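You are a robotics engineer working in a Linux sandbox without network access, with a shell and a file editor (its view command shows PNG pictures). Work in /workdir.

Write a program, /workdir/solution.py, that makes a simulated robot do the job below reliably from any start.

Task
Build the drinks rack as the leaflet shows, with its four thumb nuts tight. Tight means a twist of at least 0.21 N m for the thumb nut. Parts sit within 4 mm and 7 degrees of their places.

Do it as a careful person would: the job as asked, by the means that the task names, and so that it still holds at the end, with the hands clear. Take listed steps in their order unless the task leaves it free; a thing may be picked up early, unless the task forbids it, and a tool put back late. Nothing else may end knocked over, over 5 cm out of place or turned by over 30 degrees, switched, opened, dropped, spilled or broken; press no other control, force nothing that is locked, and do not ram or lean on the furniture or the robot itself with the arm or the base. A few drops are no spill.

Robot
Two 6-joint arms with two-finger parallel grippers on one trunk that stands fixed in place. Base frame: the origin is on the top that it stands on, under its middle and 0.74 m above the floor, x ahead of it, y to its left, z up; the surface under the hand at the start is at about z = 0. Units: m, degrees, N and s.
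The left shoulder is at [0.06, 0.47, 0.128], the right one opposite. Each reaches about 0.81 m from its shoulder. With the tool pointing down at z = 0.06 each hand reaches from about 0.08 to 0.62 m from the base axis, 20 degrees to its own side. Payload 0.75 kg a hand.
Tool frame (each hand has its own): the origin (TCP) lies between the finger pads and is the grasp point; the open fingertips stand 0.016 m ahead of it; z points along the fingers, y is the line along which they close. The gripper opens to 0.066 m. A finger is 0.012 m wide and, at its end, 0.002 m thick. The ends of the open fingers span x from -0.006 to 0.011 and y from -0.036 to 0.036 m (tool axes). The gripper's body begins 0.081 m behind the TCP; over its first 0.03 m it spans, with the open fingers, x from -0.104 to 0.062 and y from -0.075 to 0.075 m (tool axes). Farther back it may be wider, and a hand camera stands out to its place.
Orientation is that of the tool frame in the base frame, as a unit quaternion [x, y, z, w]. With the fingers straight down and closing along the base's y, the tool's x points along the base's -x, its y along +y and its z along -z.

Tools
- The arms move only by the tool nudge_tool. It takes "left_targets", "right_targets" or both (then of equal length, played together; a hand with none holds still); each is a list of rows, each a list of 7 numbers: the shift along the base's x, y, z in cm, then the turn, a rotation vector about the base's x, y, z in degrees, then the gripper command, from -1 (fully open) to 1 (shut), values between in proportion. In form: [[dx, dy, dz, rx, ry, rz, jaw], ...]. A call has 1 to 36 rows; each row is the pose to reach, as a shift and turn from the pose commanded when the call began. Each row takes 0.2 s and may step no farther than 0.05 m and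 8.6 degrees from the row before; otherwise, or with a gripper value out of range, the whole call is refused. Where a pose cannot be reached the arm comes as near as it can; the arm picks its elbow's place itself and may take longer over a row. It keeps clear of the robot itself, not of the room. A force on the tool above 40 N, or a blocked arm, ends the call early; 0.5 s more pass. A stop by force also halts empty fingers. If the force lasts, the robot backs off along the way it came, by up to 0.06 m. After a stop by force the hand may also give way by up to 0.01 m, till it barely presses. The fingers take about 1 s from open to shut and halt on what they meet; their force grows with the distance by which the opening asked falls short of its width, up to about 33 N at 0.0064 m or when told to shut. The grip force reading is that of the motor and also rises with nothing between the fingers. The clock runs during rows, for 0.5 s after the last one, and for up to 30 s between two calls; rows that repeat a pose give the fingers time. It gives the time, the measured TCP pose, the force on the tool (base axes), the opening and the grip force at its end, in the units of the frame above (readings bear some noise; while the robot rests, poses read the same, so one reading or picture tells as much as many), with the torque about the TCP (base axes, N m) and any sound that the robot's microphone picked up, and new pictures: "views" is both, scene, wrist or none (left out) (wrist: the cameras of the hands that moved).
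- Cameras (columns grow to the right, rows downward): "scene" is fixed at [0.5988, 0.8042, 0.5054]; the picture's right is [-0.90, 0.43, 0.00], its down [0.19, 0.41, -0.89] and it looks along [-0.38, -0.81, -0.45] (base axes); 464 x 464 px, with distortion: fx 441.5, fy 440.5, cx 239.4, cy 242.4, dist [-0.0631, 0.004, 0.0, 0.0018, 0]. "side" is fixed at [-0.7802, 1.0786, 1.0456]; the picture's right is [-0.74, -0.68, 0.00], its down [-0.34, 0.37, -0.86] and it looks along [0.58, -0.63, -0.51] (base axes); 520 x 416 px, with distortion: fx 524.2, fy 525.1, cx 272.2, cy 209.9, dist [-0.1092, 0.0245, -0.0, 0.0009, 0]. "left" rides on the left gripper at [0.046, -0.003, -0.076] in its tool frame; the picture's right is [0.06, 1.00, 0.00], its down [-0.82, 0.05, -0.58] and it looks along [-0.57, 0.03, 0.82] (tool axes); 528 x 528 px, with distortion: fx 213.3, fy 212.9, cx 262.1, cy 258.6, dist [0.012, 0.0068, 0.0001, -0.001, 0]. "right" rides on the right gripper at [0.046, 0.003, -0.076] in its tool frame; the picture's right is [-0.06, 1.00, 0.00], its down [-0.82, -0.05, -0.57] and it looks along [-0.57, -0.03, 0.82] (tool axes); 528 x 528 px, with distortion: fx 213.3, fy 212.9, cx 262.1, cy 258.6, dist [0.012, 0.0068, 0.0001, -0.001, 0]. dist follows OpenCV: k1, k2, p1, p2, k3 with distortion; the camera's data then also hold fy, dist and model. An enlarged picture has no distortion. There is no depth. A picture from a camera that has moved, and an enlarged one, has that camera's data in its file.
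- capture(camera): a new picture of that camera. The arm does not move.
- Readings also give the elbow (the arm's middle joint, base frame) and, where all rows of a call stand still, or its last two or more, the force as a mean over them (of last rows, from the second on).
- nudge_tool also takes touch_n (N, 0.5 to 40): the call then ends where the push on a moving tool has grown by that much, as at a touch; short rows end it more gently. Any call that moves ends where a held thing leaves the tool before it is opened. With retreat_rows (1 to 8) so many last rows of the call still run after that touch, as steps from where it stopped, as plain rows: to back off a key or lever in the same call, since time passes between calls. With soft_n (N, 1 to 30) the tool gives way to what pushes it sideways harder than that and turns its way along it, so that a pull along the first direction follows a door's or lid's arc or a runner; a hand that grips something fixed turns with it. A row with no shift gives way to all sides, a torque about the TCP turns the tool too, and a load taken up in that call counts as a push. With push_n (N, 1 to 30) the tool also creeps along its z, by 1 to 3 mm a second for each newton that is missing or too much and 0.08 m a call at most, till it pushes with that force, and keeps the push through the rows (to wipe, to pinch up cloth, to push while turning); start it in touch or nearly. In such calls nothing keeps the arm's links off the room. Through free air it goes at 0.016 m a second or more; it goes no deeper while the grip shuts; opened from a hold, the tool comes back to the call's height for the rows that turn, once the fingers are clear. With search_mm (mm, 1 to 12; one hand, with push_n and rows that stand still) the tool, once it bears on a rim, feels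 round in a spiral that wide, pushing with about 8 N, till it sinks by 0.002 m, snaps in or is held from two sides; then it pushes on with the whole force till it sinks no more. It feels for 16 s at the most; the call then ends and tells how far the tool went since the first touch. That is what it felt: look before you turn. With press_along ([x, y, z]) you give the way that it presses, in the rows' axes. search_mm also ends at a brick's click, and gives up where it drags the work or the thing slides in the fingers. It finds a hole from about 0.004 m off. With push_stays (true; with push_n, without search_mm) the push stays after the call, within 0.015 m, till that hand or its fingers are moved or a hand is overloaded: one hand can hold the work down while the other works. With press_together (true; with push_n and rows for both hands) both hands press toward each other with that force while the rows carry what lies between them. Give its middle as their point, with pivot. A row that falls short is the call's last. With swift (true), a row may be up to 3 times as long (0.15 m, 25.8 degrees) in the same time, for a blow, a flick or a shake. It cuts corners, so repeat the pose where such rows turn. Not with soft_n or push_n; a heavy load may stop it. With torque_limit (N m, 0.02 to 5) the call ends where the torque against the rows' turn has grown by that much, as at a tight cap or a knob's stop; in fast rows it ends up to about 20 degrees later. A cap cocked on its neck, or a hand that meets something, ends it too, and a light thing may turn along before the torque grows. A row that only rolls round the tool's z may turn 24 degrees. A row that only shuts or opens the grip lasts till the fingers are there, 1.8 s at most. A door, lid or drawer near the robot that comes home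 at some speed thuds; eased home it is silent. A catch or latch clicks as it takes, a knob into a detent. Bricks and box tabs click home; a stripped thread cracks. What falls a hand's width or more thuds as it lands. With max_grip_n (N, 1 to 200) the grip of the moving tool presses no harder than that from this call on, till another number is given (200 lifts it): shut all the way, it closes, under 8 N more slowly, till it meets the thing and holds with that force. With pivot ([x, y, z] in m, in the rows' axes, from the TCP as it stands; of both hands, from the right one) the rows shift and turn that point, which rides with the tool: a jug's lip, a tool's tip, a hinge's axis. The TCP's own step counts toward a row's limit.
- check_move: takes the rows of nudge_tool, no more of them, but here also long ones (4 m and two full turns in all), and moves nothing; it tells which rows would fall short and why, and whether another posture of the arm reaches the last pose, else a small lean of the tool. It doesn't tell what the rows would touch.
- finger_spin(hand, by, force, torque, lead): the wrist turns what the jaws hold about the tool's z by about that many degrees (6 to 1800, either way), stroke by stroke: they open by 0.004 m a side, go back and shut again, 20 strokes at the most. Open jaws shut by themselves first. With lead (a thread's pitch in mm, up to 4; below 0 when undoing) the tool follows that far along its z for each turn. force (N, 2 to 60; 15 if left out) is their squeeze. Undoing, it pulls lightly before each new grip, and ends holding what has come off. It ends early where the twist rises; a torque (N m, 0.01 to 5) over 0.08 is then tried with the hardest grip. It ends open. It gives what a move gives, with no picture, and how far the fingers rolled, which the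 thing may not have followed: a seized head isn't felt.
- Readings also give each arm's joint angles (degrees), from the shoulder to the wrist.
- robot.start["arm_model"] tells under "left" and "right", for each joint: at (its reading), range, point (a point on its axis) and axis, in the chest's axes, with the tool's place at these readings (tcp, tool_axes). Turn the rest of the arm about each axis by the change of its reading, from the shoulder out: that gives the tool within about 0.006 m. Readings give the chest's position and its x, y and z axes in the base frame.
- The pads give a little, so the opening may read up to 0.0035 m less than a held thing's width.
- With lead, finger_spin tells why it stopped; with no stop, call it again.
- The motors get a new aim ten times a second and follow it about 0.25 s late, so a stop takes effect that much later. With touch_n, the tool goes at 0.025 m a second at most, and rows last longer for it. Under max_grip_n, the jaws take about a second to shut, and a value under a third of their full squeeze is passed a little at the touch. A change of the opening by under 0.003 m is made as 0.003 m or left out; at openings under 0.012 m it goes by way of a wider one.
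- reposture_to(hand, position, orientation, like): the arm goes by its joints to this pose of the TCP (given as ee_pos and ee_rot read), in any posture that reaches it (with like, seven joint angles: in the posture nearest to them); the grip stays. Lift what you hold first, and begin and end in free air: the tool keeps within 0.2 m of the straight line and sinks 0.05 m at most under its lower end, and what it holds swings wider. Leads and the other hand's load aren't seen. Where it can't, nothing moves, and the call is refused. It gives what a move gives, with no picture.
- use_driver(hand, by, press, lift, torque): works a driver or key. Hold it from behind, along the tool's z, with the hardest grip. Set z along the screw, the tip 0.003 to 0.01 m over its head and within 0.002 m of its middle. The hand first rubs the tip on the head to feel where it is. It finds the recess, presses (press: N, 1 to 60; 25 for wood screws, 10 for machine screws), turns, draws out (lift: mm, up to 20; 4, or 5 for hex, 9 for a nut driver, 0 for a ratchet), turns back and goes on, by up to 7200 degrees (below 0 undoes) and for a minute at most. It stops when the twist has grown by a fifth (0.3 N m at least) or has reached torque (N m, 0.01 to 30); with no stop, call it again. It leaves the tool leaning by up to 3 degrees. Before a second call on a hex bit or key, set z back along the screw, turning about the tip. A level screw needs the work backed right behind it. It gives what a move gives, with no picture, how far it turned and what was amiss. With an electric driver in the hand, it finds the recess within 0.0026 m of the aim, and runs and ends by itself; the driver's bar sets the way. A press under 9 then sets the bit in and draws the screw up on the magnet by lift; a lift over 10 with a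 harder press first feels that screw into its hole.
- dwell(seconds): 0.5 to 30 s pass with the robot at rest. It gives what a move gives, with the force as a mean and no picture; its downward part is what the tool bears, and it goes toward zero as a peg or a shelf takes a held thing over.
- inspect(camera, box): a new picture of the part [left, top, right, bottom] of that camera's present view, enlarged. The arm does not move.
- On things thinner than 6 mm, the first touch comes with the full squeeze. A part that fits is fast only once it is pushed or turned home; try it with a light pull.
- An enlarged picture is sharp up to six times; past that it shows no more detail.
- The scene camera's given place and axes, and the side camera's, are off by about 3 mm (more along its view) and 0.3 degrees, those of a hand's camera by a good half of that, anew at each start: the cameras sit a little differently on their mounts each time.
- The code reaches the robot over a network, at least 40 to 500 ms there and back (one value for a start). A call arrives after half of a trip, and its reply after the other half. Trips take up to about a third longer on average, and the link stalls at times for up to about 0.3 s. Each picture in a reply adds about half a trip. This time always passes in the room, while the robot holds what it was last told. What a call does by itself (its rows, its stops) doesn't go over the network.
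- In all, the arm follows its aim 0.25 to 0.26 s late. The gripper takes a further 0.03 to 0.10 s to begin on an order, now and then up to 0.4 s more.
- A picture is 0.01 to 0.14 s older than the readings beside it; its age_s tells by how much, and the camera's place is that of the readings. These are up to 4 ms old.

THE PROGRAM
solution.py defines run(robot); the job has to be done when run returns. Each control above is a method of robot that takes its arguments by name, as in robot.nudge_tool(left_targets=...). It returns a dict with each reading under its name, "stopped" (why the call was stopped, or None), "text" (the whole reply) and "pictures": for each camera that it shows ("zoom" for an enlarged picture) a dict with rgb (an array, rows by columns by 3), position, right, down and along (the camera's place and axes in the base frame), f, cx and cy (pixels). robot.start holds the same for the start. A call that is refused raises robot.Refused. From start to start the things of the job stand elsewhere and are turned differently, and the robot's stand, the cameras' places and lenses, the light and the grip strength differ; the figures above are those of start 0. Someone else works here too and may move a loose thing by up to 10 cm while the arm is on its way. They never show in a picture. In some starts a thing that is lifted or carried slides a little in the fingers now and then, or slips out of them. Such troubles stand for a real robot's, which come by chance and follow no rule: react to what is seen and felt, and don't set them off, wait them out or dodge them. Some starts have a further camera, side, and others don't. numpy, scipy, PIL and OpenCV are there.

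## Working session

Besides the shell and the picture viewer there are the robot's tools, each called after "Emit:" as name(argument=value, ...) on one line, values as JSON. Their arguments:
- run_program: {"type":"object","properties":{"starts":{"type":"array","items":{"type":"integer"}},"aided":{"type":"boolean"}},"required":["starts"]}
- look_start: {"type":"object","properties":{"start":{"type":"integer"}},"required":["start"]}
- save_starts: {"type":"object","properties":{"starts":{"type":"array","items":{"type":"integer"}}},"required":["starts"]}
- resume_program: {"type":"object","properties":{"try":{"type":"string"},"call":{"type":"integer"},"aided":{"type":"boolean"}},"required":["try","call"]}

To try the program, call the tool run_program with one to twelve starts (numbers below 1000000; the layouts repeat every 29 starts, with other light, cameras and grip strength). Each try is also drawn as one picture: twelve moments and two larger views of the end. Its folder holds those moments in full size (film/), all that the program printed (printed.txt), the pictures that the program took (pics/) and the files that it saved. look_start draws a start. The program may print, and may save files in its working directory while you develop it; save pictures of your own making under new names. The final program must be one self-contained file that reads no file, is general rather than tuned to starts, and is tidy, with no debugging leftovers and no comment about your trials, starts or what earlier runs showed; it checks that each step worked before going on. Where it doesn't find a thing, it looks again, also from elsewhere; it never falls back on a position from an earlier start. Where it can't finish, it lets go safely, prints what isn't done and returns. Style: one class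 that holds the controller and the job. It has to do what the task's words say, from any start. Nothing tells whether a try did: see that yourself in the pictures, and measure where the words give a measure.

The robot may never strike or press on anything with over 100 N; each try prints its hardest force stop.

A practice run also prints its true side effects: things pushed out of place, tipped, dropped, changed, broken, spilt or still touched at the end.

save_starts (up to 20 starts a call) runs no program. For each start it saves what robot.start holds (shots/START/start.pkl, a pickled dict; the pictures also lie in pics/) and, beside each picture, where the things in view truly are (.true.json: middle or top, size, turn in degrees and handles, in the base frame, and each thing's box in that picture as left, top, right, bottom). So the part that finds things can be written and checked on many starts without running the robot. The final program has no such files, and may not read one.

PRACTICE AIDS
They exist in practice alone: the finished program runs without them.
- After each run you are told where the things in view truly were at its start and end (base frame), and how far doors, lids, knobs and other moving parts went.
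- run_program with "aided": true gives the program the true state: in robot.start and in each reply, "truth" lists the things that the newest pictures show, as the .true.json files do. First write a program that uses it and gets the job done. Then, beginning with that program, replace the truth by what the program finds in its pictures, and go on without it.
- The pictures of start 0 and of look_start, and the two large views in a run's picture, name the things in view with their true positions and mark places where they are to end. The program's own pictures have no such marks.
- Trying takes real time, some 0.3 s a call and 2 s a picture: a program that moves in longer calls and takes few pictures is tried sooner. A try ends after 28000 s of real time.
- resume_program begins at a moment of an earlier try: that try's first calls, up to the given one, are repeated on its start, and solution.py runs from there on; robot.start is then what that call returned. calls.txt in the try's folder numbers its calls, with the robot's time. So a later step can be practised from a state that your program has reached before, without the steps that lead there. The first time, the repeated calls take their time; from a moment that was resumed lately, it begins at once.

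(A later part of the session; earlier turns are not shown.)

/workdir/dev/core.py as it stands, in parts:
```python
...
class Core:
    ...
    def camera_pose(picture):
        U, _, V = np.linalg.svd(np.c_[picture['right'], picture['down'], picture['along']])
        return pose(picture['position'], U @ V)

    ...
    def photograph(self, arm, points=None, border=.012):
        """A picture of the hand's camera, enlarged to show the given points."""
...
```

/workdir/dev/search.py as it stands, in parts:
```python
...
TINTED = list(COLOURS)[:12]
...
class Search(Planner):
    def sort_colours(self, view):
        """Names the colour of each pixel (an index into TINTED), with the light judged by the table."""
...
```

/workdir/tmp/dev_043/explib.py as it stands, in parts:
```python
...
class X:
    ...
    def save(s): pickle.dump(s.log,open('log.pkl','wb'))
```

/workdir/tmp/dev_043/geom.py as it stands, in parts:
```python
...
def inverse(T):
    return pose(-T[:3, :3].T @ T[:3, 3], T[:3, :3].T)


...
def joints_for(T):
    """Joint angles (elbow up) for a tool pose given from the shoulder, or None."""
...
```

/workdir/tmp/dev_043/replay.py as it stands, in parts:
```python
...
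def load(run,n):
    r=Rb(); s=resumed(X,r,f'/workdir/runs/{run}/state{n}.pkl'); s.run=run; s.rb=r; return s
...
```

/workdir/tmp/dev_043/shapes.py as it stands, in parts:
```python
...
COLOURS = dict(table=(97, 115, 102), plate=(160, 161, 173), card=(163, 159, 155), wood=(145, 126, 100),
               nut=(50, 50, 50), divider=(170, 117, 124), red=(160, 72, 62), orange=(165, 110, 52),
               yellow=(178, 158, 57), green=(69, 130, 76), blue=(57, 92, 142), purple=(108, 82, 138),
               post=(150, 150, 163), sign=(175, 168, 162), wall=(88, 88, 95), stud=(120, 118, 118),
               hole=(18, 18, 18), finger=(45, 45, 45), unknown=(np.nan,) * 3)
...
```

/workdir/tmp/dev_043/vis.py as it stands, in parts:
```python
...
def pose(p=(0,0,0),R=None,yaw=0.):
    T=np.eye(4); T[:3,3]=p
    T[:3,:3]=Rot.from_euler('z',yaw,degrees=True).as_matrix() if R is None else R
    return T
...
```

```bash
cd /workdir; sed -n 1,270p dev/skills.py
```

```text
from search import *
U = np.array([1000] * 3 + [1 / DEG] * 3)

# Doubt on a part's pose between the pads, and what is added to it because the part may slide there.
GRIPPED = np.array([1 * MM, .35 * MM, 1.3 * MM, .6 * DEG, 1.7 * DEG, .9 * DEG])
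SLIDING = np.array([3 * MM, .1 * MM, 4 * MM, .15 * DEG, 5 * DEG, .15 * DEG])
SEATED = doubts(1, 1, 1.5, 1.5)
# Tool poses from which the left hand (and, mirrored, the right) looks over the table: place, yaw and tilt.
LOOKOUTS = (((.34, .38, .32), 0, 0), ((.29, .14, .30), -30, 5), ((.36, .12, .26), -90, 10), ((.20, .10, .30), -70, 0),
            ((.24, .24, .30), -160, -5), ((.22, .28, .32), 0, -10), ((.44, .30, .27), -10, 5), ((.34, .44, .30), 70, 0))
# Where (mm, in its own axes) the tool may stand before a grip, in the order of liking.
STAND_OFFS = ((-15, 0, -70), (0, 0, -70), (15, 0, -60), (0, 0, -45), (0, 0, -30), (0, 25, -70), (0, -25, -70),
              (-35, 0, -70), (35, 0, -70), (0, 0, -110))
SIGHT = spin(1, -12 * DEG)[:, 2]
# Flat parts show badly to the hand that holds them, so the other hand looks at their face: its axis.
FACES = dict(divider=1, sign=0, deck=2, **{colour: 0 for colour in TAG_COLOURS})
LETTERS = dict(red='A', orange='B', yellow='C', green='D', blue='E', purple='F')
# Thumb nuts: the height of one that bears on the deck, its thread's pitch, the wrist's sweep in a stroke,
# the twist (N m) that is asked for, and the rise in the wrist's torque that is aimed at.
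NUT_SPAN, OFF_AXIS, NUT_OVER = NUT_WIDTH + .02, 2.5 * MM, pose(.02 * UP, spin(0, np.pi))
NUT_SEAT, PITCH, SWEEP, ASKED, TIGHT = (FLOOR - 1.2) * MM, 1 * MM, 290 * DEG, .21, .31


class Skills(Search):
    def travel(self, arm, q, corners=None):
        """Takes the arm to the posture q through free air, by the given corners or by a way that it finds."""
        if arm.lost or arm.aim is None:
            with suppress(self.robot.Refused):
                self.reposture(arm, arm.q)
        if corners is None and q is not None:
            corners = self.route(arm, q)
        if corners is None:
            raise RuntimeError('there is no clear way')
        path, step = [arm.q], .04 if self.held(arm) is None else .028
        for corner in corners:
            path += self.between(path[-1], corner, step)
        if (not self.follow(arm, path[1:-1] + [q + share * (path[-2] - q) for share in (.4, .12, 0)])
                and np.linalg.norm((q - arm.q) * JOINT_REACH) > .025):
            raise RuntimeError('the arm was stopped on its way')

    def park(self, arm):
        q = self.posture(arm, pose(arm.shoulder + (.24, -.03 * np.sign(arm.shoulder[1]), .19), pointing(0, 0)))
        if np.abs(q - arm.q).max() > .1:
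            self.travel(arm, q)

    def glide(self, arm, T, step=.008, push=None, free=True):
        """Takes the tool straight to T, or leaned as little as it takes to get there."""
        T = self.eased(arm, T)
        path = None if T is None else self.line(arm, self.where(arm), T, step)
        if path is None:
            raise RuntimeError('a place is out of reach')
        if not self.follow(arm, path, push, free) and free and push is None:
            raise RuntimeError('the hand was stopped on its way')

    def miss(self, arm, T, point):
        """How far a point (in the tool's frame) and the tool's axes are from where they are with the tool at T."""
        now = self.where(arm)
        return np.r_[apply(now, point) - apply(T, point), turn_of(now @ inverse(T))]

    def line_up(self, arm, T, back, point, within=.7 * MM, turned=.8 * DEG, short=np.inf):
        """Nears T from the side of back in short steps, so that no joint turns round, until it ends in line."""
        for attempt in range(3):
            for distance in (.015, .010, .005, 0)[attempt == 0:]:
                self.glide(arm, pose(distance * back) @ T)
            miss = self.miss(arm, self.eased(arm, T), point)
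            self.log('  lined up', miss * U)
            if (np.linalg.norm(np.cross(miss[:3], back)) < within and np.linalg.norm(miss[3:]) < turned
                    and abs(miss[:3] @ back) < short):
                return

    def set_fingers(self, arm, opening):
        arm.opening = float(np.clip(opening, 0, FULL_OPEN))
        self.play(arm, [self.resting_aim(arm) if arm.rest is None else arm.rest] * 6)

    # ------------------------------------------------------------ looking

    def go_and_see(self, arm, targets, distance, tilts=(0, 20, 40), face=np.zeros(3)):
        """Takes a free hand to where its camera has the best sight of some things or points, and of a face."""
        centre = np.mean([(t if isinstance(t, np.ndarray) else self.corners(t)).mean(0) for t in targets], 0)
        room, choices = self.obstacles(arm), []
        for yaw, tilt, away in product(range(0, 360, 20), tilts, distance * np.array([1, 1.3, 1.65])):
            axes = pointing(yaw * DEG, tilt * DEG)
            T = pose(centre - axes @ (away * SIGHT + arm.mount[:3, 3]), axes)
            q = self.posture(arm, T, 3 * DEG)
            if q is not None and self.clearance(arm, q, room, FULL_OPEN) > .03:
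                sight = np.mean([self.seen(arm, T, target) for target in targets]) + .8 * abs(axes @ SIGHT @ face)
                choices.append((1.3 * sight - away - .02 * np.abs(q - arm.q).sum(), q))
        for _, q in sorted(choices, key=lambda choice: -choice[0])[:3]:
            if self.route(arm, q) is not None:
                arm.opening = FULL_OPEN
                self.travel(arm, q)
                return True
        return False

    def watch(self, arm, thing, *more):
        """Takes a free hand to where it sees a thing from the side; a flat one, from before its face."""
        face = self.where(thing)[:3, FACES[thing.kind]] if thing.kind in FACES else np.zeros(3)
        distance = .12 + .45 * np.ptp(self.corners(thing), axis=0).max()
        return self.go_and_see(arm, [thing, *more], distance, (12, 25, 38, 50), face)

    def nearest_arm(self, point):
        return self.left if point[1] > 0 else self.right

    def seek(self, thing):
        """Looks for a lost thing in or on the place that it was bound for, and round where it came down."""
        errand, last = thing.errand, thing.last[:3, 3]
        arm = self.nearest_arm(last)
        if (thing.fallen and errand is not None and errand.parent is not None
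                and np.hypot(*((self.where(errand.parent) @ errand.slot)[:3, 3] - last)[:2]) < .05):
            axis, angle = (0, 13) if thing.kind in TAG_COLOURS else (0, 4) if thing.kind == 'sign' else (1, 8)
            more = [(-1, 0)] if thing.kind == 'nut' else [(1, 2), (1, -2)] * (thing.kind in TAG_COLOURS)
            guesses = [raised(errand.slot, share * DEPTH[thing.kind]) @ pose(axes=spin(axis, tilt * angle * DEG))
                       for share, tilt in [(1, 0), (0, 0), (.5, 1), (.5, -1), *more]]
            for eye in (arm, self.other(arm)):
                self.believe(thing, guesses[0], doubts(4, 2.5, 3, 3), errand.parent)
                self.park(self.other(eye))
                if self.watch(eye, thing):
                    if self.measure(self.photograph(eye, self.corners(thing), .04), thing, guesses[1:], least=.65):
                        self.log('check', thing)
                        return
            thing.T = thing.parent = None
        radius, views = .07, ((arm, self.level(last, -UP), .22), (arm, 0, .34))
        if thing is self.deck:
            radius, views = .17, ((arm, 0, .4), (self.other(arm), 0, .4))
        for eye, level, distance in views:
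            ring = np.array([(*last[:2], level) + spin(2, a) @ (radius, 0, .01) for a in np.arange(8) * np.pi / 4])
            self.park(self.other(eye))
            if thing.T is None and self.go_and_see(eye, [ring], distance, face=UP * (thing is self.deck)):
                self.look_round(eye)

    def survey(self, wanted, thorough=False):
        """Looks from one place after another, until the wanted things are known."""
        def found():
            return all(self.known(thing) for thing in wanted)

        for thing in wanted:
            if thing.T is None and thing.last is not None:
                self.seek(thing)
        for jitter, arm in product((0, 1), self.arms):
            side = np.sign(arm.shoulder[1])
            for k, (place, yaw, tilt) in enumerate(LOOKOUTS):
                if found() and not (thorough and not jitter and k < 5):
                    break
                x, y, z, turned = jitter * self.random.uniform((-.07, -.07, 0, -50), (.07, .07, .05, 50))
                T = pose(np.multiply(place, (1, side, 1)) + (x, y, z), pointing((side * yaw + turned) * DEG, tilt * DEG))
                q = self.posture(arm, T)
                self.park(self.other(arm))
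                if q is not None and self.clearance(arm, q, self.obstacles(arm), FULL_OPEN) > .015:
                    arm.opening = FULL_OPEN
                    self.travel(arm, q)
                    self.look_round(arm)
        if not found():
            raise RuntimeError('not found: ' + ', '.join(thing.kind for thing in wanted if not self.known(thing)))

    def letter_is_upright(self, view, tag):
        T = inverse(self.camera(view.arm)) @ self.where(tag)
        side = -np.sign(T[:3, 3] @ T[:3, 0])
        y, z = np.meshgrid(side * np.arange(-14, 14, .25), np.arange(27, 3, -.25))
        pixels = project(view, apply(T, np.dstack([0 * y + 5.8 * side, y, z]) * MM)).astype(np.float32)
        face = cv2.remap(view.image.min(2) / view.image.max(2), pixels[..., 0], pixels[..., 1], cv2.INTER_LINEAR)
        print_ = cv2.putText(np.zeros((60, 60), np.float32), LETTERS[tag.kind], (8, 50), cv2.FONT_HERSHEY_SIMPLEX, 2, 1, 6)
        inks = [np.uint8(image > (np.median(image) + image.max()) / 2) for image in (face, print_)]
        seen, wanted = (cv2.resize(np.float32(ink[y:y + h, x:x + w]), (12, 12), interpolation=cv2.INTER_AREA)
                        for ink, (x, y, w, h) in zip(inks, map(cv2.boundingRect, inks)))
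        self.log('  letter', (seen * (wanted - wanted[::-1, ::-1])).sum())
        return (seen * (wanted - wanted[::-1, ::-1])).sum() > 0

    def collar_is_down(self, view, nut):
        """Whether the picture bears out the nut's collar at the believed end better than at the other."""
        believed, merits = nut.T, []
        for nut.T in (believed @ NUT_OVER, believed):
            fit = self.compare(view, nut)
            merits.append(fit.count * (fit.score - .3))
        self.log('  collar', merits)
        return merits[1] > merits[0]

    def examine(self, thing):
        """Tells which way up a fallen nut or tag lies, from its collar or its letter."""
        eye, is_nut = self.nearest_arm(self.where(thing)[:3, 3]), thing.kind == 'nut'
        if thing.parent is None and thing.kind in SMALL:
            self.park(self.other(eye))
            self.watch(eye, thing)
            self.loosen(thing, doubts(1, 2 if is_nut else .5, 1, 2))
            view = self.photograph(eye, self.corners(thing))
            over = NUT_OVER if is_nut else twist(np.r_[0, 0, 0, np.pi, 0, 0], middle_of(thing))
            if not self.measure(view, thing, least=.45):
                self.lose(thing)
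                raise RuntimeError(f'the {thing.kind} is not where it seemed to be')
            if not (self.collar_is_down if is_nut else self.letter_is_upright)(view, thing):
                self.believe(thing, thing.T @ over, doubts(2, 1, 2, 3))
            self.log('EXAMINED', thing.kind, thing.T[:3, 3] * 1000, thing.T[:3, 2])
        thing.fallen = False

    def gauge(self, arm, thing, view=None):
        """Measures how a thing sits in the fingers, where it may have slid down."""
        if view is None:
            view = self.photograph(arm, self.corners(thing), .02)
        self.loosen(thing, SLIDING, pose(PAD))
        down = -self.where(arm)[2, :3] * [1, 0, 1]
        lengths = dict(nut=(.006,), deck=(.007,)).get(thing.kind, (.007, .014, .021, .028))
        if thing is self.deck:
            self.loosen(thing, doubts(0, 0, .5, .5), pose(PAD))
        self.measure(view, thing, [pose(down * length) @ thing.T for length in lengths], enough=.8)
        self.log('check', thing)
        self.log('  in hand', untwist(thing.T @ arm.grip.T, PAD) * U)

    def surroundings(self, parent, slot):
        """Points round a place on the rack."""
        if np.abs(slot[:2, 3]).max() < MM:
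            return apply(self.where(parent), np.array([(*at, z) for at in CORNERS for z in (46, 90, 130)]) * MM)
        ticks = (-.05, 0, .05)
        return apply(self.where(parent), np.clip(slot[:3, 3] + list(product(ticks, ticks, (.008,))),
                                                 parent.shape.low, parent.shape.high))

    def take_aim(self, eye, arm, thing, parent, near):
        """Measures a held thing and the part of the rack that it goes into."""
        if parent is not None and thing is not self.deck:
            self.track(self.photograph(arm, near, .03), parent)
        if eye is arm:
            self.gauge(arm, thing)
            return
        view = self.photograph(eye, np.r_[near, self.corners(thing)], .02)
        self.track(view, parent)
        for post in self.things:
            if thing is self.deck and post.kind == 'post':
                self.measure(view, post)
        self.gauge(arm, thing, view)
        self.measure(self.photograph(arm, self.corners(thing), .02), thing)
        self.log('  in hand 2', untwist(thing.T @ arm.grip.T, PAD) * U)

    # ------------------------------------------------------------ handling

    def locate(self, arm, thing):
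        """Measures a thing that is about to be taken; drops it from what is known if it isn't there."""
        leaning = np.abs(self.where(thing)[2, :3]).max() < .99
        self.loosen(thing, doubts(2.5, 1.5, 4, 4) if leaning else
                    doubts(2.5, .2, .3, 4) if thing.parent is None else doubts(.4, .1, .3, .3))
        view = self.photograph(arm, self.corners(thing), .03)
        if thing.parent is not None:
            self.track(view, thing.parent)
        if not self.measure(view, thing, least=.45 if leaning else .5):
            self.lose(thing, fallen=leaning)
            raise RuntimeError(f'the {thing.kind} is not where it was')
        self.log('check', thing)

    def approach(self, arm, thing, grip):
        """A clear posture short of a grip, from which the thing is looked at."""
        T, room, best = self.where(thing) @ grip.T, self.obstacles(arm, both=False), (-np.inf, None)
        for back in STAND_OFFS:
            above = self.eased(arm, T @ pose(np.array(back) * MM))
            if above is not None and best[0] < 4 * MM:
                q = self.posture(arm, above)
                best = max(best, (self.clearance(arm, q, room, FULL_OPEN), q), key=lambda entry: entry[0])
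        return best[1]

    def move_aside(self, thing):
        """Takes a part for which there is no plan to a free spot, held in whatever way it can be."""
        pinch = self.pinch(thing)
        if pinch is None:
            raise RuntimeError(f'the {thing.kind} is out of reach')
        arm, grip = pinch.arm, pinch.grip
        self.log('PINCH', thing.kind, arm.name, grip.tilt, round(grip.width, 3), round(pinch.cost, 1), pinch.place[:3, 3])
        self.park(self.other(arm))
        arm.opening, arm.grip = FULL_OPEN, grip
        self.travel(arm, self.approach(arm, thing, grip))
        self.locate(arm, thing)
        here, arm.opening = self.where(thing), pinch.opening
        for back in (.03, .015, .007, 0):
            self.glide(arm, here @ grip.T @ pose((0, 0, -back)), free=False)
        self.set_fingers(arm, 0)
```

```bash
cd /workdir; sed -n 271,520p dev/skills.py
```

```text
        self.log('  pinched', arm.width, self.miss(arm, here @ grip.T, PAD) * U)
        grip.width = max(arm.width + MM, 5 * MM)
        if not self.holds(arm):
            raise RuntimeError(f'the fingers missed the {thing.kind}')
        self.believe(thing, inverse(self.where(arm)) @ here, doubts(2, .5, 1, 10), arm, inverse(self.where(arm)) @ pose(here[:3, 3]))
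        thing.origin, thing.errand = (None, here), None
        self.glide(arm, raised(self.where(arm), .04), free=False)
        self.put(arm, thing, None, pinch.place)

    def take(self, arm, thing, grip):
        """Closes the fingers on a thing, which may be in the other hand. Gives the tool's pose."""
        arm.opening, arm.grip = FULL_OPEN, grip
        self.travel(arm, self.approach(arm, thing, grip))
        if thing.parent is self.other(arm):
            self.measure(self.photograph(arm, self.corners(thing), .03), thing, least=.7)
            T, arm.opening = self.where(thing) @ grip.T, min(grip.width + .018, FULL_OPEN)
        else:
            self.locate(arm, thing)
            T = self.where(thing) @ grip.T
            arm.opening = self.fits(arm, T, grip, self.obstacles(arm, [thing], both=False)) or grip.width + .01
        self.glide(arm, T @ pose((0, 0, -.028)))
        if thing.parent is None:
            self.locate(arm, thing)
            T = self.where(thing) @ grip.T
        self.line_up(arm, T @ pose((0, 0, -.006)), -T[:3, 2], PAD, within=1.2 * MM, turned=1.5 * DEG)
        self.glide(arm, T, free=False)
        self.set_fingers(arm, 0)
        self.log('  gripped', arm.width, arm.squeeze, self.miss(arm, T, PAD) * U)
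        if not self.holds(arm):
            raise RuntimeError(f'the fingers missed the {thing.kind}')
        off = untwist(inverse(self.where(arm)) @ T, PAD) * [1, 0, 1, 0, 1, 0]
        self.believe(thing, twist(off, PAD) @ inverse(grip.T), GRIPPED, arm, pose(PAD))
        return T

    def pick(self, arm, thing, grip):
        parent = thing.parent
        T = self.take(arm, thing, grip)
        thing.origin = parent, inverse(self.where(parent)) @ T @ inverse(grip.T)
        self.glide(arm, raised(T, DEPTH[thing.kind]), .006, free=False)
        self.glide(arm, raised(T, DEPTH[thing.kind] + .025), .012, free=False)
        if thing.kind not in ('divider', 'sign'):
            self.gauge(arm, thing)

    def hand_over(self, thing, plan):
        """Passes a held thing to the other hand, which takes it by its usual grip."""
        giver, taker = plan.take.arm, plan.put.arm
        self.travel(giver, self.posture(giver, plan.meeting @ plan.take.grip.T))
        self.gauge(giver, thing)
        if self.watch(taker, thing):
            self.gauge(giver, thing, self.photograph(taker, self.corners(thing), .03))
        self.take(taker, thing, plan.put.grip)
        thing.origin = thing.errand.parent, thing.errand.slot
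        self.let_go(giver)
        self.park(giver)

    def let_go(self, arm):
        self.set_fingers(arm, max(arm.opening, arm.width + .013))
        self.glide(arm, self.where(arm) @ pose((0, 0, -.03)), free=False)
        self.glide(arm, self.where(arm) @ pose((0, 0, -.035)), .015, free=False)

    def end_on(self, arm, hover):
        """A way that brings the deck lengthwise over the posts, where a fall would leave it face up; or None."""
        along = self.base.T[:3, 1]
        offset = along @ (self.where(arm) - hover)[:3, 3]
        path = self.line(arm, pose(np.sign(offset) * .35 * along) @ hover, hover, .045) if abs(offset) > .2 else None
        room, load = self.obstacles(arm), self.load(arm)
        if path is None or any(self.clearance(arm, q, room, arm.width, load) < .006 for q in path):
            return None
        corners = self.route(arm, path[0])
        self.log('END ON', corners is not None)
        return corners and corners + path[1:]

    def put(self, arm, thing, parent, slot):
        """Sets a held thing into its slot on parent, or down on the table, and lets go of it."""
        depth, eye, drift = DEPTH[thing.kind], arm, np.zeros(3)
        near = None if parent is None else self.surroundings(parent, slot)
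        fine = (.4 * MM, .2 * DEG) if thing is self.deck else (.7 * MM, 1 * DEG)

        def tool(height):
            return pose(drift + height * UP) @ self.where(parent) @ slot @ inverse(thing.T)

        def miss():
            return self.miss(arm, tool(0), thing.T[:3, 3])

        def short():
            feet = np.c_[CORNERS, [FLOOR] * 4] * MM if thing is self.deck else np.zeros((1, 3))
            return max(self.miss(arm, tool(0), point)[2] for point in apply(thing.T, feet))

        hover = self.eased(arm, tool(depth + .028))
        if hover is None:
            raise RuntimeError('a place is out of reach')
        corners = self.end_on(arm, hover) if thing is self.deck and parent is not None else None
        self.travel(arm, self.posture(arm, hover), corners)
        for attempt in range(8 if thing.kind == 'nut' else 5):
            if eye is arm and parent is not None and (thing.kind in FACES or attempt == 2):
                if self.watch(self.other(arm), thing, near):
                    eye = self.other(arm)
            if attempt in (2, 4) and parent is not None:
                self.loosen(self.base, doubts(2, 0, 0, .5))
                self.track(self.photograph(eye), parent)
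            self.take_aim(eye, arm, thing, parent, near)
            if eye is not arm:
                self.glide(arm, tool(depth + .018))
                self.take_aim(eye, arm, thing, parent, near)
            if parent is not None:
                self.line_up(arm, tool(depth + .004), UP, thing.T[:3, 3], *fine)
            for push in (None, -5 * UP):
                self.glide(arm, tool(max(depth - .007, 0)), .004, free=False, push=push)
                self.log('  entered', miss() * U, self.reply[arm.name + '_ft_force'])
                if miss()[2] < depth - .003:
                    self.glide(arm, tool(0), .005, push=-4 * UP)
                    self.log('  seated', miss() * U, self.reply[arm.name + '_ft_force'])
                    break
            self.take_aim(eye, arm, thing, parent, near)
            self.log('  short', miss() * U)
            tipped = thing.kind == 'nut' and parent is not None and np.linalg.norm(miss()[3:5]) > 5 * DEG
            if short() < (.009 if thing is self.deck else .003) and not tipped:
                break
            if thing.kind == 'nut':
                drift = spin(2, attempt * 144 * DEG)[0] * (1.5 if attempt < 5 else .7) * MM
            else:
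                drift = np.clip(drift + miss()[:3], -1.5 * MM, 1.5 * MM) * [1, 1, 0] * (attempt % 2 == 0)
            self.glide(arm, raised(self.where(arm), .03) if tipped else tool(depth + .028), free=False)
            if tipped:
                raise RuntimeError('the nut has tipped in the fingers')
        else:
            raise RuntimeError(f'the {thing.kind} does not go in')
        self.believe(thing, slot, SEATED, parent)
        self.let_go(arm)
        self.confirm(thing, None if eye is arm and thing.kind in FACES else eye)

    @staticmethod
    def sits(thing, slot):
        off = untwist(inverse(slot) @ thing.T, middle_of(thing))
        return (max(np.hypot(*off[:2]), off[2]) < 3.2 * MM
                and np.linalg.norm(off[3:5] if thing.kind == 'nut' else off[3:]) < 6 * DEG)

    def confirm(self, thing, eye=None):
        """Makes sure that a thing sits where it is believed to; looks from elsewhere before it says otherwise."""
        parent, slot, seen = thing.parent, thing.T, None
        nearest = self.nearest_arm(self.where(thing)[:3, 3])
        for attempt, eye in list(enumerate((eye, nearest, self.other(nearest))))[eye is None:]:
            self.believe(thing, slot, SEATED, parent)
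            if attempt:
                self.park(self.other(eye))
                if not self.watch(eye, thing):
                    continue
            view = self.photograph(eye, self.corners(thing), .03)
            if parent is not None:
                self.track(view, parent)
            if self.measure(view, thing, [raised(slot, .005)] * (thing.kind in FACES)):
                seen = thing.T
                self.log('check', thing)
                self.log('  placed', untwist(inverse(slot) @ thing.T, middle_of(thing)) * U)
                if parent is None or self.sits(thing, slot):
                    return
        if seen is None:
            self.lose(thing, fallen=True)
        else:
            self.believe(thing, seen, SEATED, parent)
        raise RuntimeError(f'the {thing.kind} does not sit in its place')

    # ------------------------------------------------------------ nuts

    def roll(self, arm, angle, step=6 * DEG, **options):
        """Turns the wrist until it reads angle, nodding so that a gripped nut stays in place. False if stopped."""
        aim, nod = arm.rest if arm.aim is None else arm.aim, OFF_AXIS / HAND * (arm.opening == 0)
        arm.rest = np.r_[arm.rest[:5], angle]
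        angles = np.linspace(arm.q[5], angle, int(abs(angle - arm.q[5]) / step) + 2)[1:]
        return self.play(arm, [np.r_[aim[:4], aim[4] + nod * (np.cos(aim[5]) - np.cos(a)), a] for a in angles], **options)

    def wrist_torque(self, arm):
        return -self.where(arm)[:3, 2] @ self.reply[arm.name + '_ft_torque']

    def grip_nut(self, arm, nut):
        """Takes hold of a nut on its stud, with the wrist turned back. False if it didn't show there."""
        def tool(height):
            foot = self.where(nut)[:3, 3] + max(NUT_SEAT + 2 * MM - nut.T[2, 3], 0) * UP
            axes = pointing(np.arctan2(*(foot - arm.shoulder)[1::-1]), 0) @ spin(2, -SWEEP / 2)
            return pose(foot + (height + .0125) * UP - axes @ (OFF_AXIS, 0, PAD[2]), axes)

        def miss():
            return self.miss(arm, tool(0), PAD)[:3]

        arm.opening = NUT_SPAN
        if np.linalg.norm(miss()) > .03:
            self.travel(arm, self.posture(arm, self.eased(arm, tool(.04))))
            self.glide(arm, tool(.015))
        else:
            if miss()[2] < -2 * MM:
                self.glide(arm, raised(self.where(arm), .015), free=False)
            self.roll(arm, -SWEEP / 2, 16 * DEG)
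        self.loosen(self.base, doubts(.8, 0, 0, .2))
        self.loosen(nut, doubts(.3, .4, .5, 0))
        if not self.measure(self.photograph(arm, self.corners(nut), .02), nut, least=.45):
            self.let_go(arm)
            self.confirm(nut, arm)
            return False
        if np.hypot(*miss()[:2]) > 1.5 * MM or not -2.5 * MM < miss()[2] < (2.5 + 1.5 * (nut.T[2, 3] > NUT_SEAT + MM)) * MM:
            self.line_up(arm, tool(0), UP, PAD, 1.2 * MM, 2 * DEG, 1.8 * MM)
        self.set_fingers(arm, 0)
        if nut.T[2, 3] > NUT_SEAT + 4.5 * MM:
            self.glide(arm, raised(self.where(arm), -1.5 * MM), push=-4 * UP)
        self.log('  SCREW height', round(nut.T[2, 3] * 1000 - FLOOR, 2), 'miss', self.miss(arm, tool(0), PAD) * U, arm.width, arm.squeeze)
        return True

    def wrench(self, arm, nut):
        """One stroke on a gripped nut; gives the highest twist that it bore.

        Near the deck the wrist goes in small steps, as its torque is only read well at rest."""
        slack = (nut.T[2, 3] - NUT_SEAT - .6 * MM) / PITCH * 2 * np.pi
        start, width, twists = arm.q[5], arm.width, [0]
        while arm.q[5] < SWEEP / 2 - 5 * DEG and self.holds(arm) and arm.width > width - MM:
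            free = min(start + slack, SWEEP / 2)
            if len(twists) > 1 and twists[-1] < .07 and free > arm.q[5] + 20 * DEG:
                if not self.roll(arm, free, torque_limit=.1):
                    slack = 0
                    continue
                arm.idle.append(self.wrist_torque(arm))
            else:
                self.roll(arm, arm.q[5] + (12 if twists[-1] < .07 else 6 if twists[-1] < .18 else 4) * DEG)
            twists.append(self.wrist_torque(arm) - np.median(arm.idle))
            if twists[-1] > TIGHT - .05:
                self.take_readings(self.robot.dwell(seconds=.5))
                twists[-1] = (twists[-1] + self.wrist_torque(arm) - np.median(arm.idle)) / 2
            self.log('    twist', round((arm.q[5] - start) / DEG), round(twists[-1], 3), arm.width, np.round(self.reply[arm.name + '_ft_force'], 0), round(np.median(arm.idle), 3))
            if twists[-1] > TIGHT or max(twists[:-2], default=0) > max(.18, *twists[-2:]):
                break
        nut.T = raised(nut.T, -PITCH * (arm.q[5] - start) / (2 * np.pi))
        self.set_fingers(arm, NUT_SPAN)
        return max(twists)

    def tighten(self, arm, nut):
        """Runs a nut down its stud and pulls it tight: to the aim, or several times as hard as the fingers can."""
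        surplus = 0
        for _ in range(18):
            if self.grip_nut(arm, nut):
                most = self.wrench(arm, nut)
                surplus += max(most - ASKED, 0)
                if (most > TIGHT or surplus > .15) and nut.T[2, 3] < NUT_SEAT + 1.5 * MM:
                    self.let_go(arm)
                    return
        raise RuntimeError('a nut does not get tight')
```

```bash
cd /workdir; cat dev/job.py; cat dev/devlog.py dev/build.py dev/replay.py; cat /tmp/cases.py
```

```text
from skills import *


class Job(Skills):
    def __init__(self, robot):
        self.wake_up(robot)
        self.furnish()
        self.troubles = (RuntimeError, robot.Refused)
        self.base, self.deck, self.tray, self.leaflet = map(self.new_thing, ('base', 'deck', 'tray', 'leaflet'))
        for kind, places in (('divider', TRAY_DIVIDERS), ('post', TRAY_POSTS), ('sign', [(0, 0)])):
            for at in places:
                self.new_thing(kind, pose(np.r_[at, 8] * MM), doubts(.5, .1, .3, .5), self.tray)
        for kind in TAG_COLOURS + ('nut',) * 4:
            self.new_thing(kind)
        self.deck_home = None
        self.write_steps()

    # ------------------------------------------------------------ the job

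    def write_steps(self):
        base, deck = self.base, self.deck
        steps = ([(kind, base, (*at, FLOOR)) for kind, at in zip(TAG_COLOURS[:3], TAG_SLOTS)]
                 + [('divider', base, (*at, FLOOR)) for at in DIVIDER_SLOTS]
                 + [('post', base, (*at, FLOOR)) for at in CORNERS]
                 + [('check', base, (0, 0, 0)), ('deck', base, (0, 0, 153))]
                 + [('nut', deck, (*at, FLOOR + 6)) for at in CORNERS]
                 + [('sign', deck, (*SIGN_SLOT, FLOOR))]
                 + [('divider', deck, (*at, FLOOR)) for at in DIVIDER_SLOTS]
                 + [(kind, deck, (*at, FLOOR)) for kind, at in zip(TAG_COLOURS[3:], TAG_SLOTS)]
                 + [('check', deck, (0, 0, 0))])
        self.steps = [Record(kind=kind, parent=parent, slot=pose(np.array(at) * MM), thing=None, done=False, tries=0)
                      for kind, parent, at in steps]

    def goals(self, step):
        turns = TURNS.get(step.kind, 2)
        return [self.where(step.parent) @ step.slot @ pose(axes=spin(2, 2 * np.pi * k / turns)) for k in range(turns)]

    def spare(self, kinds):
        return [thing for thing in self.everything
                if thing.kind in kinds and not any(thing is step.thing for step in self.steps)]

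    def carry(self, thing, plan, parent):
        """Takes a thing to the planned place on parent, or on the table."""
        self.log('PLAN', thing.kind, plan.take.arm.name, plan.put.arm.name, 'tilt', plan.take.grip.tilt, round(plan.take.grip.width, 3), round(plan.cost, 1), parent is None, self.where(thing)[:3, 3] * 1000, plan.place[:3, 3] * 1000)
        thing.errand = Record(arm=plan.put.arm, parent=parent, slot=inverse(self.where(parent)) @ plan.place)
        try:
            self.park(self.other(plan.take.arm))
            self.pick(plan.take.arm, thing, plan.take.grip)
            if plan.put.arm is not plan.take.arm:
                self.hand_over(thing, plan)
            self.put(plan.put.arm, thing, parent, thing.errand.slot)
        except self.troubles:
            plan.put.grip.cost += .7
            raise

    def find(self, things):
        """Makes sure that it is known where the things are, and which way up."""
        self.survey(things)
        for thing in things:
            if thing.fallen:
                self.examine(thing)

    def bring_forward(self):
        """Takes the small parts that the rack is going to hide to the table's front."""
        for thing in self.spare(SMALL):
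            self.find([thing])
            x, y, _ = (inverse(self.base.T) @ self.where(thing))[:3, 3]
            if x > .05 and abs(y) < .2:
                plan = self.plan(thing, list(islice(self.halts(thing), 72)))
                if plan is not None:
                    self.carry(thing, plan, None)

    def fetch(self, step):
        """Takes a spare part to the step's place, or to a halt on its way there."""
        spare = self.spare([step.kind])
        self.find([step.parent] + spare)
        slots = [inverse(self.where(step.parent)) @ goal for goal in self.goals(step)]
        for thing in spare:
            if thing.parent is step.parent and any(self.sits(thing, slot) for slot in slots):
                thing.errand.slot = next(slot for slot in slots if self.sits(thing, slot))
                self.confirm(thing)
                step.thing = thing
                return
        plans = [(self.plan(thing, self.goals(step)), thing) for thing in spare]
        plans = [(plan, thing) for plan, thing in plans if plan is not None]
        if not plans:
            self.move_aside(spare[self.random.integers(len(spare))])
            return
        plan, thing = min(plans, key=lambda entry: entry[0].cost - 20 * self.on_rack(entry[1]))
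        self.carry(thing, plan, None if plan.halt else step.parent)
        if not plan.halt:
            step.thing = thing

    def on_rack(self, thing):
        """Whether a spare part lies on the rack, where it is in the way."""
        return (np.abs((inverse(self.base.T) @ self.where(thing))[:2, 3]) < self.base.shape.high[:2]).all()

    def clear_rack(self):
        """Takes the deck, if it has fallen among the lower parts, by way of the posts back to where it lay."""
        deck = self.deck
        self.find([deck])
        if deck.parent is None and self.on_rack(deck):
            seats = self.goals(next(step for step in self.steps if step.kind == 'deck'))
            for goals, parent in ((seats, self.base), ([self.deck_home], None)):
                plan = self.plan(deck, goals)
                if plan is not None:
                    self.carry(deck, plan, None if plan.halt else parent)
        elif self.deck_home is None:
            self.deck_home = deck.T

    def check(self, parent):
        """Looks over the parts that stand on a plate, and takes up the step of any that has left its place again."""
        for step in self.steps:
            if step.parent is parent and step.done and step.kind not in ('check', 'deck', 'nut'):
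                thing = step.thing
                self.believe(thing, thing.errand.slot, SEATED, parent)
                near = [arm for arm in self.arms if self.seen(arm, self.where(arm), thing) > .4
                        and np.linalg.norm((self.camera(arm) - self.where(thing))[:3, 3]) < .3]
                step.thing, step.done = None, False
                self.confirm(thing, near[0] if near else None)
                step.thing, step.done = thing, True

    def carry_out(self, step):
        if step.kind == 'check':
            self.clear_rack()
            if step.parent is self.deck or self.deck.parent is None:
                self.check(step.parent)
            step.done = True
            return
        if step.kind == 'post':
            self.bring_forward()
        if step.thing is None or step.thing.T is None:
            step.thing = None
            self.fetch(step)
        if step.thing is not None:
            if step.kind == 'nut':
                self.tighten(step.thing.errand.arm, step.thing)
            step.done = True

    def recover(self):
        """After a mishap: puts back what a hand holds, draws the hands back and doubts where the plates are."""
        for arm in self.arms:
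            thing = self.held(arm)
            try:
                if thing is not None:
                    self.put(arm, thing, *thing.origin)
            except self.troubles as trouble:
                self.log('TROUBLE in recovery', trouble)
                if thing.parent is arm:
                    self.lose(thing, fallen=True)
            try:
                if self.clearance(arm, arm.q, self.obstacles(arm), arm.width) < .02 or arm.opening < .01:
                    self.let_go(arm)
            except self.troubles as trouble:
                self.log('TROUBLE in recovery', trouble)
                arm.lost = True
        for thing in (self.base, self.tray):
            if thing.T is not None:
                self.loosen(thing, doubts(2, 0, 0, 1))
        for step in self.steps:
            if step.kind == 'check' and self.deck.fallen:
                step.done = False

    def build(self):
        """Goes through the leaflet's steps in order, trying each again until it has worked."""
        surveyed = False
        while (step := next((step for step in self.steps if not step.done), None)) and step.tries < 14:
            step.tries += 1
            try:
                if not surveyed:
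                    surveyed = True
                    self.survey(self.everything, thorough=True)
                self.carry_out(step)
            except self.troubles as trouble:
                self.log('TROUBLE', trouble)
                print(f'Trying again: {trouble}.')
                self.recover()
            if step.done:
                self.caution = 0
                self.log('step')
        for arm in self.arms:
            try:
                self.park(arm)
            except self.troubles as trouble:
                print(f'The {arm.name} hand stays where it is: {trouble}.')
        left = [f'{step.kind} on the {step.parent.kind}' for step in self.steps if not step.done]
        print('Not done: ' + ', '.join(left) + '.' if left else 'The rack is built.')
"""Development logging mix-in."""
from job import *
import pickle,time,os
from PIL import Image
np.set_printoptions(precision=2,suppress=True,linewidth=200)
U=np.array([1000]*3+[1/DEG]*3)
def draw(view,*edges):
    im=(255*(view.rgb/255.)**.7).astype(np.uint8).copy()
    for e in edges:
        for k,u in enumerate(getattr(e,'at',e.pixels)):
            ok=hasattr(e,'found') and e.found[k]
            cv2.circle(im,tuple(np.round(u*16).astype(int).tolist()),14,(0,255,0) if ok else (255,0,0),-1,cv2.LINE_AA,4)
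    return im
class Log:
    out=None; npic=0; save_fits=True
    def say(s,*a):
        if s.out is None: s.out=open('out.txt','w',buffering=1)
        print(f"{s.reply['time_s']:6.1f} #{getattr(s.robot,'calls',0)}",*a,file=s.out)
    def log(s,what,*a):
        if what=='picture': a[0].rgb=a[1]['rgb']
        elif what=='measure':
            view,thing,fit=a
            if not hasattr(view,'n'): s.npic+=1; view.n=s.npic; view.edges=[]
            view.edges.append(fit.edge)
            if fit.count>=12:
                s.say(f'  pic{view.n}',view.arm.name,thing.kind,f'score {fit.score:.2f} n {fit.count} surprise {fit.surprise:.1f}',fit.step*U,'' if fit.good else 'REJECT')
            if s.save_fits: Image.fromarray(draw(view,*view.edges)).save(f'fit{view.n:03d}.jpg',quality=88)
        elif what=='reply':
            arm,r=a
            extra=[l for l in r['text'].split('\n') if l and not l.startswith(('time_s','left_','right_','chest','left joints','right joints','stopped in','head pan')) and 'joints allow' not in l]
            if r['stopped'] or extra: s.say('  REPLY',arm.name,r['stopped'],extra)
            th=s.held(arm) if hasattr(s,'held') else None
            if th is not None and getattr(s,'spying',0):
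                tr=[t for t in s.robot.r.inspect(camera=arm.name,box=[100,20,428,348]).get('truth',[]) if th.kind in t['name']]; s.robot.calls+=1
                T=s.where(arm); c=apply(s.where(th),(th.shape.low+th.shape.high)/2)
                if tr:
                    t=min(tr,key=lambda t:np.linalg.norm(np.array(t['centre'])-c)); s.say('     true in hand',apply(inverse(T),t['centre'])*1000,'tilt',t['tilt'],'w',arm.width,'z',round(t['centre'][2]*1000))
        elif what=='check':
            th=a[0]; T=s.where(th); c=apply(T,(th.shape.low+th.shape.high)/2)
            tr=[t for t in getattr(s.robot,'truth',[]) if th.kind in t['name']]
            if tr:
                t=min(tr,key=lambda t:np.linalg.norm(np.array(t['centre'])-c))
                s.say('  TRUTH',th.kind,'est-true',(c-t['centre'])*1000,'yaw',round((np.degrees(np.arctan2(T[1,0],T[0,0]))-t['yaw']+45)%90-45,1),'tilt',round(np.degrees(np.arccos(min(1,T[2,2]))),1),t.get('tilt'))
        elif what=='step': s.save()
        elif what=='trail':
            arm,q,d=a
            if getattr(s,'verbose',0): s.say('  trail',arm.name,untwist(links(arm.q)[6]@inverse(links(q)[6]),links(q)[6][:3,3])*U,d,arm.trail[:,1]/DEG)
        else: s.say(what,*a)

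class Spy:
    """Passes calls on to the robot and keeps the newest truth."""
    def __init__(s,robot): s.r=robot; s.start=robot.start; s.Refused=robot.Refused; s.truth=robot.start.get('truth',[]); s.calls=0
    def __getattr__(s,name):
        f=getattr(s.r,name)
        def call(**k):
            r=f(**k); s.calls+=1
            if name=='inspect' and 'truth' in r: s.truth=r['truth']
            return r
        return call
def _save(s):
    n=s.robot.calls+getattr(s,'offset',0); s.say('SAVED',n)
    pickle.dump({k:v for k,v in vars(s).items() if k not in('robot','out','grips','troubles')}|{'reply':{k:v for k,v in s.reply.items() if k!='pictures'}},open(f'state{n}.pkl','wb'))
def _load(s,path):
    vars(s).update(pickle.load(open(path,'rb'))); vars(s).setdefault('caution',0); vars(s).setdefault('deck_home',None); s.offset=int(path.split('state')[-1][:-4])
    if len(s.steps)==20:
        s.steps.insert(9,Record(kind='check',parent=s.base,slot=np.eye(4),thing=None,done=s.steps[9].done)); s.steps.append(Record(kind='check',parent=s.deck,slot=np.eye(4),thing=None,done=False))
    for st in s.steps: vars(st).setdefault('tries',0)
    for a in s.arms: vars(a).setdefault('casts',[])
    for t in s.everything:
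        t.shape=SHAPES[t.kind]; vars(t).setdefault('errand',None); vars(t).setdefault('fallen',False)
        if t.last is not None and t.last.ndim==1: t.last=pose(t.last)
Log.save=_save; Log.restore=_load
def resumed(cls,robot,path):
    s=cls.__new__(cls); s.robot=Spy(robot); s.restore(path); s.troubles=(RuntimeError,robot.Refused); s.grips={k:grips_for(k) for k in DEPTH}
    return s
def _peek(s,point,name,half=22):
    p=s.robot.start['pictures'].get('scene') or s.robot.capture(camera='scene')['pictures']['scene']
    u=apply(inverse(s.camera_pose(p)),point); u=u[:2]/u[2]; u=u*(1-.063*(u@u))*p['f']+[p['cx'],p['cy']]
    x,y=np.clip(u,half,463-half).astype(int).tolist()
    Image.fromarray(s.robot.inspect(camera='scene',box=[x-half,y-half,x+half,y+half])['pictures']['zoom']['rgb']).save(name+'.png')
Log.peek=_peek
"""build.py final|debug [tail-file] : joins the modules into /workdir/solution.py"""
import sys,re,os
D='/workdir/dev/'; mode=sys.argv[1]; out=os.environ.get('OUT','/workdir/solution.py')
tops,bodies=[],[]
for m in 'geom shapes sight core plan search skills job'.split():
    s=open(D+m+'.py').read(); s=re.sub(r'^from (geom|shapes|sight|core|plan|search|skills) import \*\n','',s,flags=re.M)
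    s=re.sub(r'^U = .*\n','',s,flags=re.M)
    k=re.search(r'^class \w+(\(\w+\))?:\n',s,flags=re.M)
    tops.append((s[:k.start()] if k else s).strip('\n'))
    if k: bodies.append(s[k.end():].strip('\n'))
init=re.match(r'(.*?)\n\n(?=    # ---)',bodies[-1],flags=re.S); bodies[-1]=bodies[-1][init.end():]; bodies.insert(0,init.group(1))
head=open(D+'head.txt').read()
text=head+'\n\n\n'.join(t for t in tops if t)+'\n\n\nclass RackBuilder:\n    """Keeps a picture of the table and of its own errors, and builds the rack step by step."""\n\n'+'\n\n'.join(bodies)+'\n'
if mode=='final':
    text=text.replace("    def log(self, *a):\n        pass\n\n","")
    text=re.sub(r'^ *self\.log\(.*\n','',text,flags=re.M)
    text=re.sub(r'^.*# LOG\n','',text,flags=re.M)
    text+='\n\ndef run(robot):\n    RackBuilder(robot).build()\n'
else:
    text="import os; os.environ['OMP_NUM_THREADS']=os.environ['OPENBLAS_NUM_THREADS']='1'\n"+text+open(D+'devlog.py').read().replace('from job import *','import traceback')+'\nclass X(Log,RackBuilder): pass\ncv2.setNumThreads(1)\n'
    text+=open(sys.argv[2]).read() if len(sys.argv)>2 else '''def run(robot):
    s=X(Spy(robot))
    try: s.build()
    except Exception: s.say(traceback.format_exc()); s.save()
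'''
open(out,'w').write(text)
"""Offline helpers: a restored state with saved pictures."""
import os; os.environ['OMP_NUM_THREADS']='1'
from devlog import *
import json,sys
class Rb:
    Refused=KeyError; start={}
    def inspect(s,camera,box): return dict(pictures=dict(zoom=s.pic))
    def check_move(s,**k): return dict(text='')
class X(Log,Job):
    save_fits=False
    def say(s,*a): print(*a)
def load(run,n):
    r=Rb(); s=resumed(X,r,f'/workdir/runs/{run}/state{n}.pkl'); s.run=run; s.rb=r; return s
def shot(s,arm,n):
    D=f'/workdir/runs/{s.run}/'; calls=[int(l.split()[0]) for l in open(D+'calls.txt') if l.split()[-1]=='inspect']
    b=D+'pics/'+sorted((f[:-5] for f in os.listdir(D+'pics') if f.endswith('zoom.json')),key=lambda f:int(f.split('_')[0]))[calls.index(n)-len(calls)]
    p=json.load(open(b+'.json')); p['rgb']=np.array(Image.open(b+'.png').convert('RGB')); s.rb.pic=p
    return s.photograph(arm)
import sys; sys.path.insert(0,'/workdir/dev')
from replay import *
import time
def lying(p,z):
    z=unit(np.array([z[0],z[1],0.])); x=UP; return pose(np.array(p)*MM,np.c_[x,np.cross(z,x),z])
def case(n):
    if n==100:
        s=load('044_start100',73); th=[t for t in s.everything if t.kind=='blue'][0]; s.believe(th,lying((485.56,-174.15,5.8),(.78,.62)),doubts(1,1,1,1))
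    if n==104:
        s=load('044_start104',1220); th=[t for t in s.everything if t.kind=='yellow'][0]; s.believe(th,lying((265.12,115.52,5.8),(-.94,.35)),doubts(1,1,1,1))
    if n==105:
        s=load('044_start105',122); th=[t for t in s.everything if t.kind=='blue'][0]
    step=next(st for st in s.steps if st.kind==th.kind)
    return s,th,step
```

```bash
cd /workdir; ls runs/044_start105 | head -30; ls runs/044_start105/pics | head -20; head -5 runs/044_start105/calls.txt; ls runs/044_start105/state*; grep -n "letter\|EXAMINED" runs/044_start10[04]/out.txt | head
```

```text
calls.txt
film
film.png
fit001.jpg
fit002.jpg
fit003.jpg
fit004.jpg
fit005.jpg
fit006.jpg
fit007.jpg
fit008.jpg
fit009.jpg
fit010.jpg
fit011.jpg
fit012.jpg
fit013.jpg
fit014.jpg
fit015.jpg
fit016.jpg
fit017.jpg
fit018.jpg
fit019.jpg
fit020.jpg
fit021.jpg
fit022.jpg
fit023.jpg
fit024.jpg
fit025.jpg
fit026.jpg
fit027.jpg
000_left.json
000_left.png
000_right.json
000_right.png
000_scene.json
000_scene.png
000_side.json
000_side.png
006_zoom.json
006_zoom.png
007_zoom.json
007_zoom.png
010_zoom.json
010_zoom.png
012_zoom.json
012_zoom.png
013_zoom.json
013_zoom.png
015_zoom.json
015_zoom.png
1 1.0 s reposture_to
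2 4.8 s nudge_tool
3 5.8 s reposture_to
4 9.8 s nudge_tool
5 10.2 s inspect
runs/044_start105/state122.pkl
runs/044_start100/out.txt:198: 182.0 #105   letter 21.686031
runs/044_start100/out.txt:199: 182.0 #105 EXAMINED blue [ 485.56 -174.15    5.35] [ 0.78  0.62 -0.  ]
runs/044_start104/out.txt:1171:2386.8 #1255   letter 0.9706754
runs/044_start104/out.txt:1172:2386.8 #1255 EXAMINED yellow [265.12 115.52   5.83] [-0.94  0.35 -0.02]
```

```bash
cd /workdir/dev; cat > /tmp/wb.py <<'EOF'
import sys; sys.path.insert(0,'/workdir/dev')
from replay import *
import glob
def wide(run):
    D=f'/workdir/runs/{run}/'
    out=[]
    for f in sorted(glob.glob(D+'pics/*zoom.json')):
        p=json.load(open(f))
        if p['f']<230: out.append((f,p))
    return out
def look(s,f,p):
    p=dict(p); p['rgb']=np.array(Image.open(f[:-5]+'.png').convert('RGB')); s.rb.pic=p
    # which arm
    best=None
    for arm in s.arms:
        q=joints_for(pose(-arm.shoulder)@s.camera_pose(p)@inverse(arm.mount))
        if q is not None:
            cost=abs(p['position'][1]-arm.shoulder[1])
            if best is None or cost<best[0]: best=(cost,arm)
    return s.photograph(best[1])
if __name__=='__main__':
    ims=[]
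    for run in sys.argv[1:]:
        st=sorted(int(f.split('state')[-1][:-4]) for f in glob.glob(f'/workdir/runs/{run}/state*.pkl'))[0]
        s=load(run,st)
        for a in s.arms: a.casts=[]
        W=wide(run)
        for k,(f,p) in enumerate(W[:10]):
            v=look(s,f,p); c=s.sort_colours(v)
            print(run,f[-13:],v.arm.name,np.round(v.arm.casts[-1],2) if v.arm.casts else None,len(v.arm.casts))
            if k in (0,6):
                pal=np.array([COLOURS[n] for n in TINTED],np.uint8); pal[1]=(200,200,255); pal[2]=(255,255,255)
                ims.append(np.r_[v.rgb,pal[c]])
    Image.fromarray(np.concatenate(ims,1)).resize((len(ims)*400,800)).save('/workdir/tmp/t.png')
EOF
python3 /tmp/wb.py 044_start105 044_start100
```

```text
044_start105 007_zoom.json left [ 0.11 -0.07 -0.17] 1
044_start105 010_zoom.json left [ 0.11 -0.09 -0.17] 2
044_start105 012_zoom.json left [ 0.01 -0.09 -0.17] 3
044_start105 020_zoom.json left [ 0.01 -0.07 -0.17] 4
044_start105 027_zoom.json left [ 0.11 -0.08 -0.17] 5
044_start105 031_zoom.json left [ 0.11 -0.07 -0.17] 6
044_start105 034_zoom.json left [ 0.03 -0.07 -0.16] 7
044_start105 037_zoom.json left [ 0.11 -0.08 -0.17] 8
044_start105 042_zoom.json right [ 0.03 -0.02 -0.12] 1
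044_start105 046_zoom.json right [-0.02 -0.05 -0.12] 2
044_start100 007_zoom.json left [ 0.18  0.04 -0.02] 1
044_start100 010_zoom.json left [ 0.19  0.01 -0.01] 2
044_start100 013_zoom.json left [ 0.12  0.01 -0.02] 3
044_start100 021_zoom.json left [ 0.03  0.03 -0.02] 4
044_start100 027_zoom.json left [ 0.15  0.02 -0.01] 5
044_start100 034_zoom.json left [ 0.13  0.03 -0.02] 6
044_start100 045_zoom.json right [ 0.11  0.05 -0.01] 1
044_start100 047_zoom.json right [ 0.14  0.03 -0.01] 2
044_start100 050_zoom.json right [ 0.07  0.02 -0.01] 3
044_start100 053_zoom.json right [ 0.06  0.04 -0.01] 4
```

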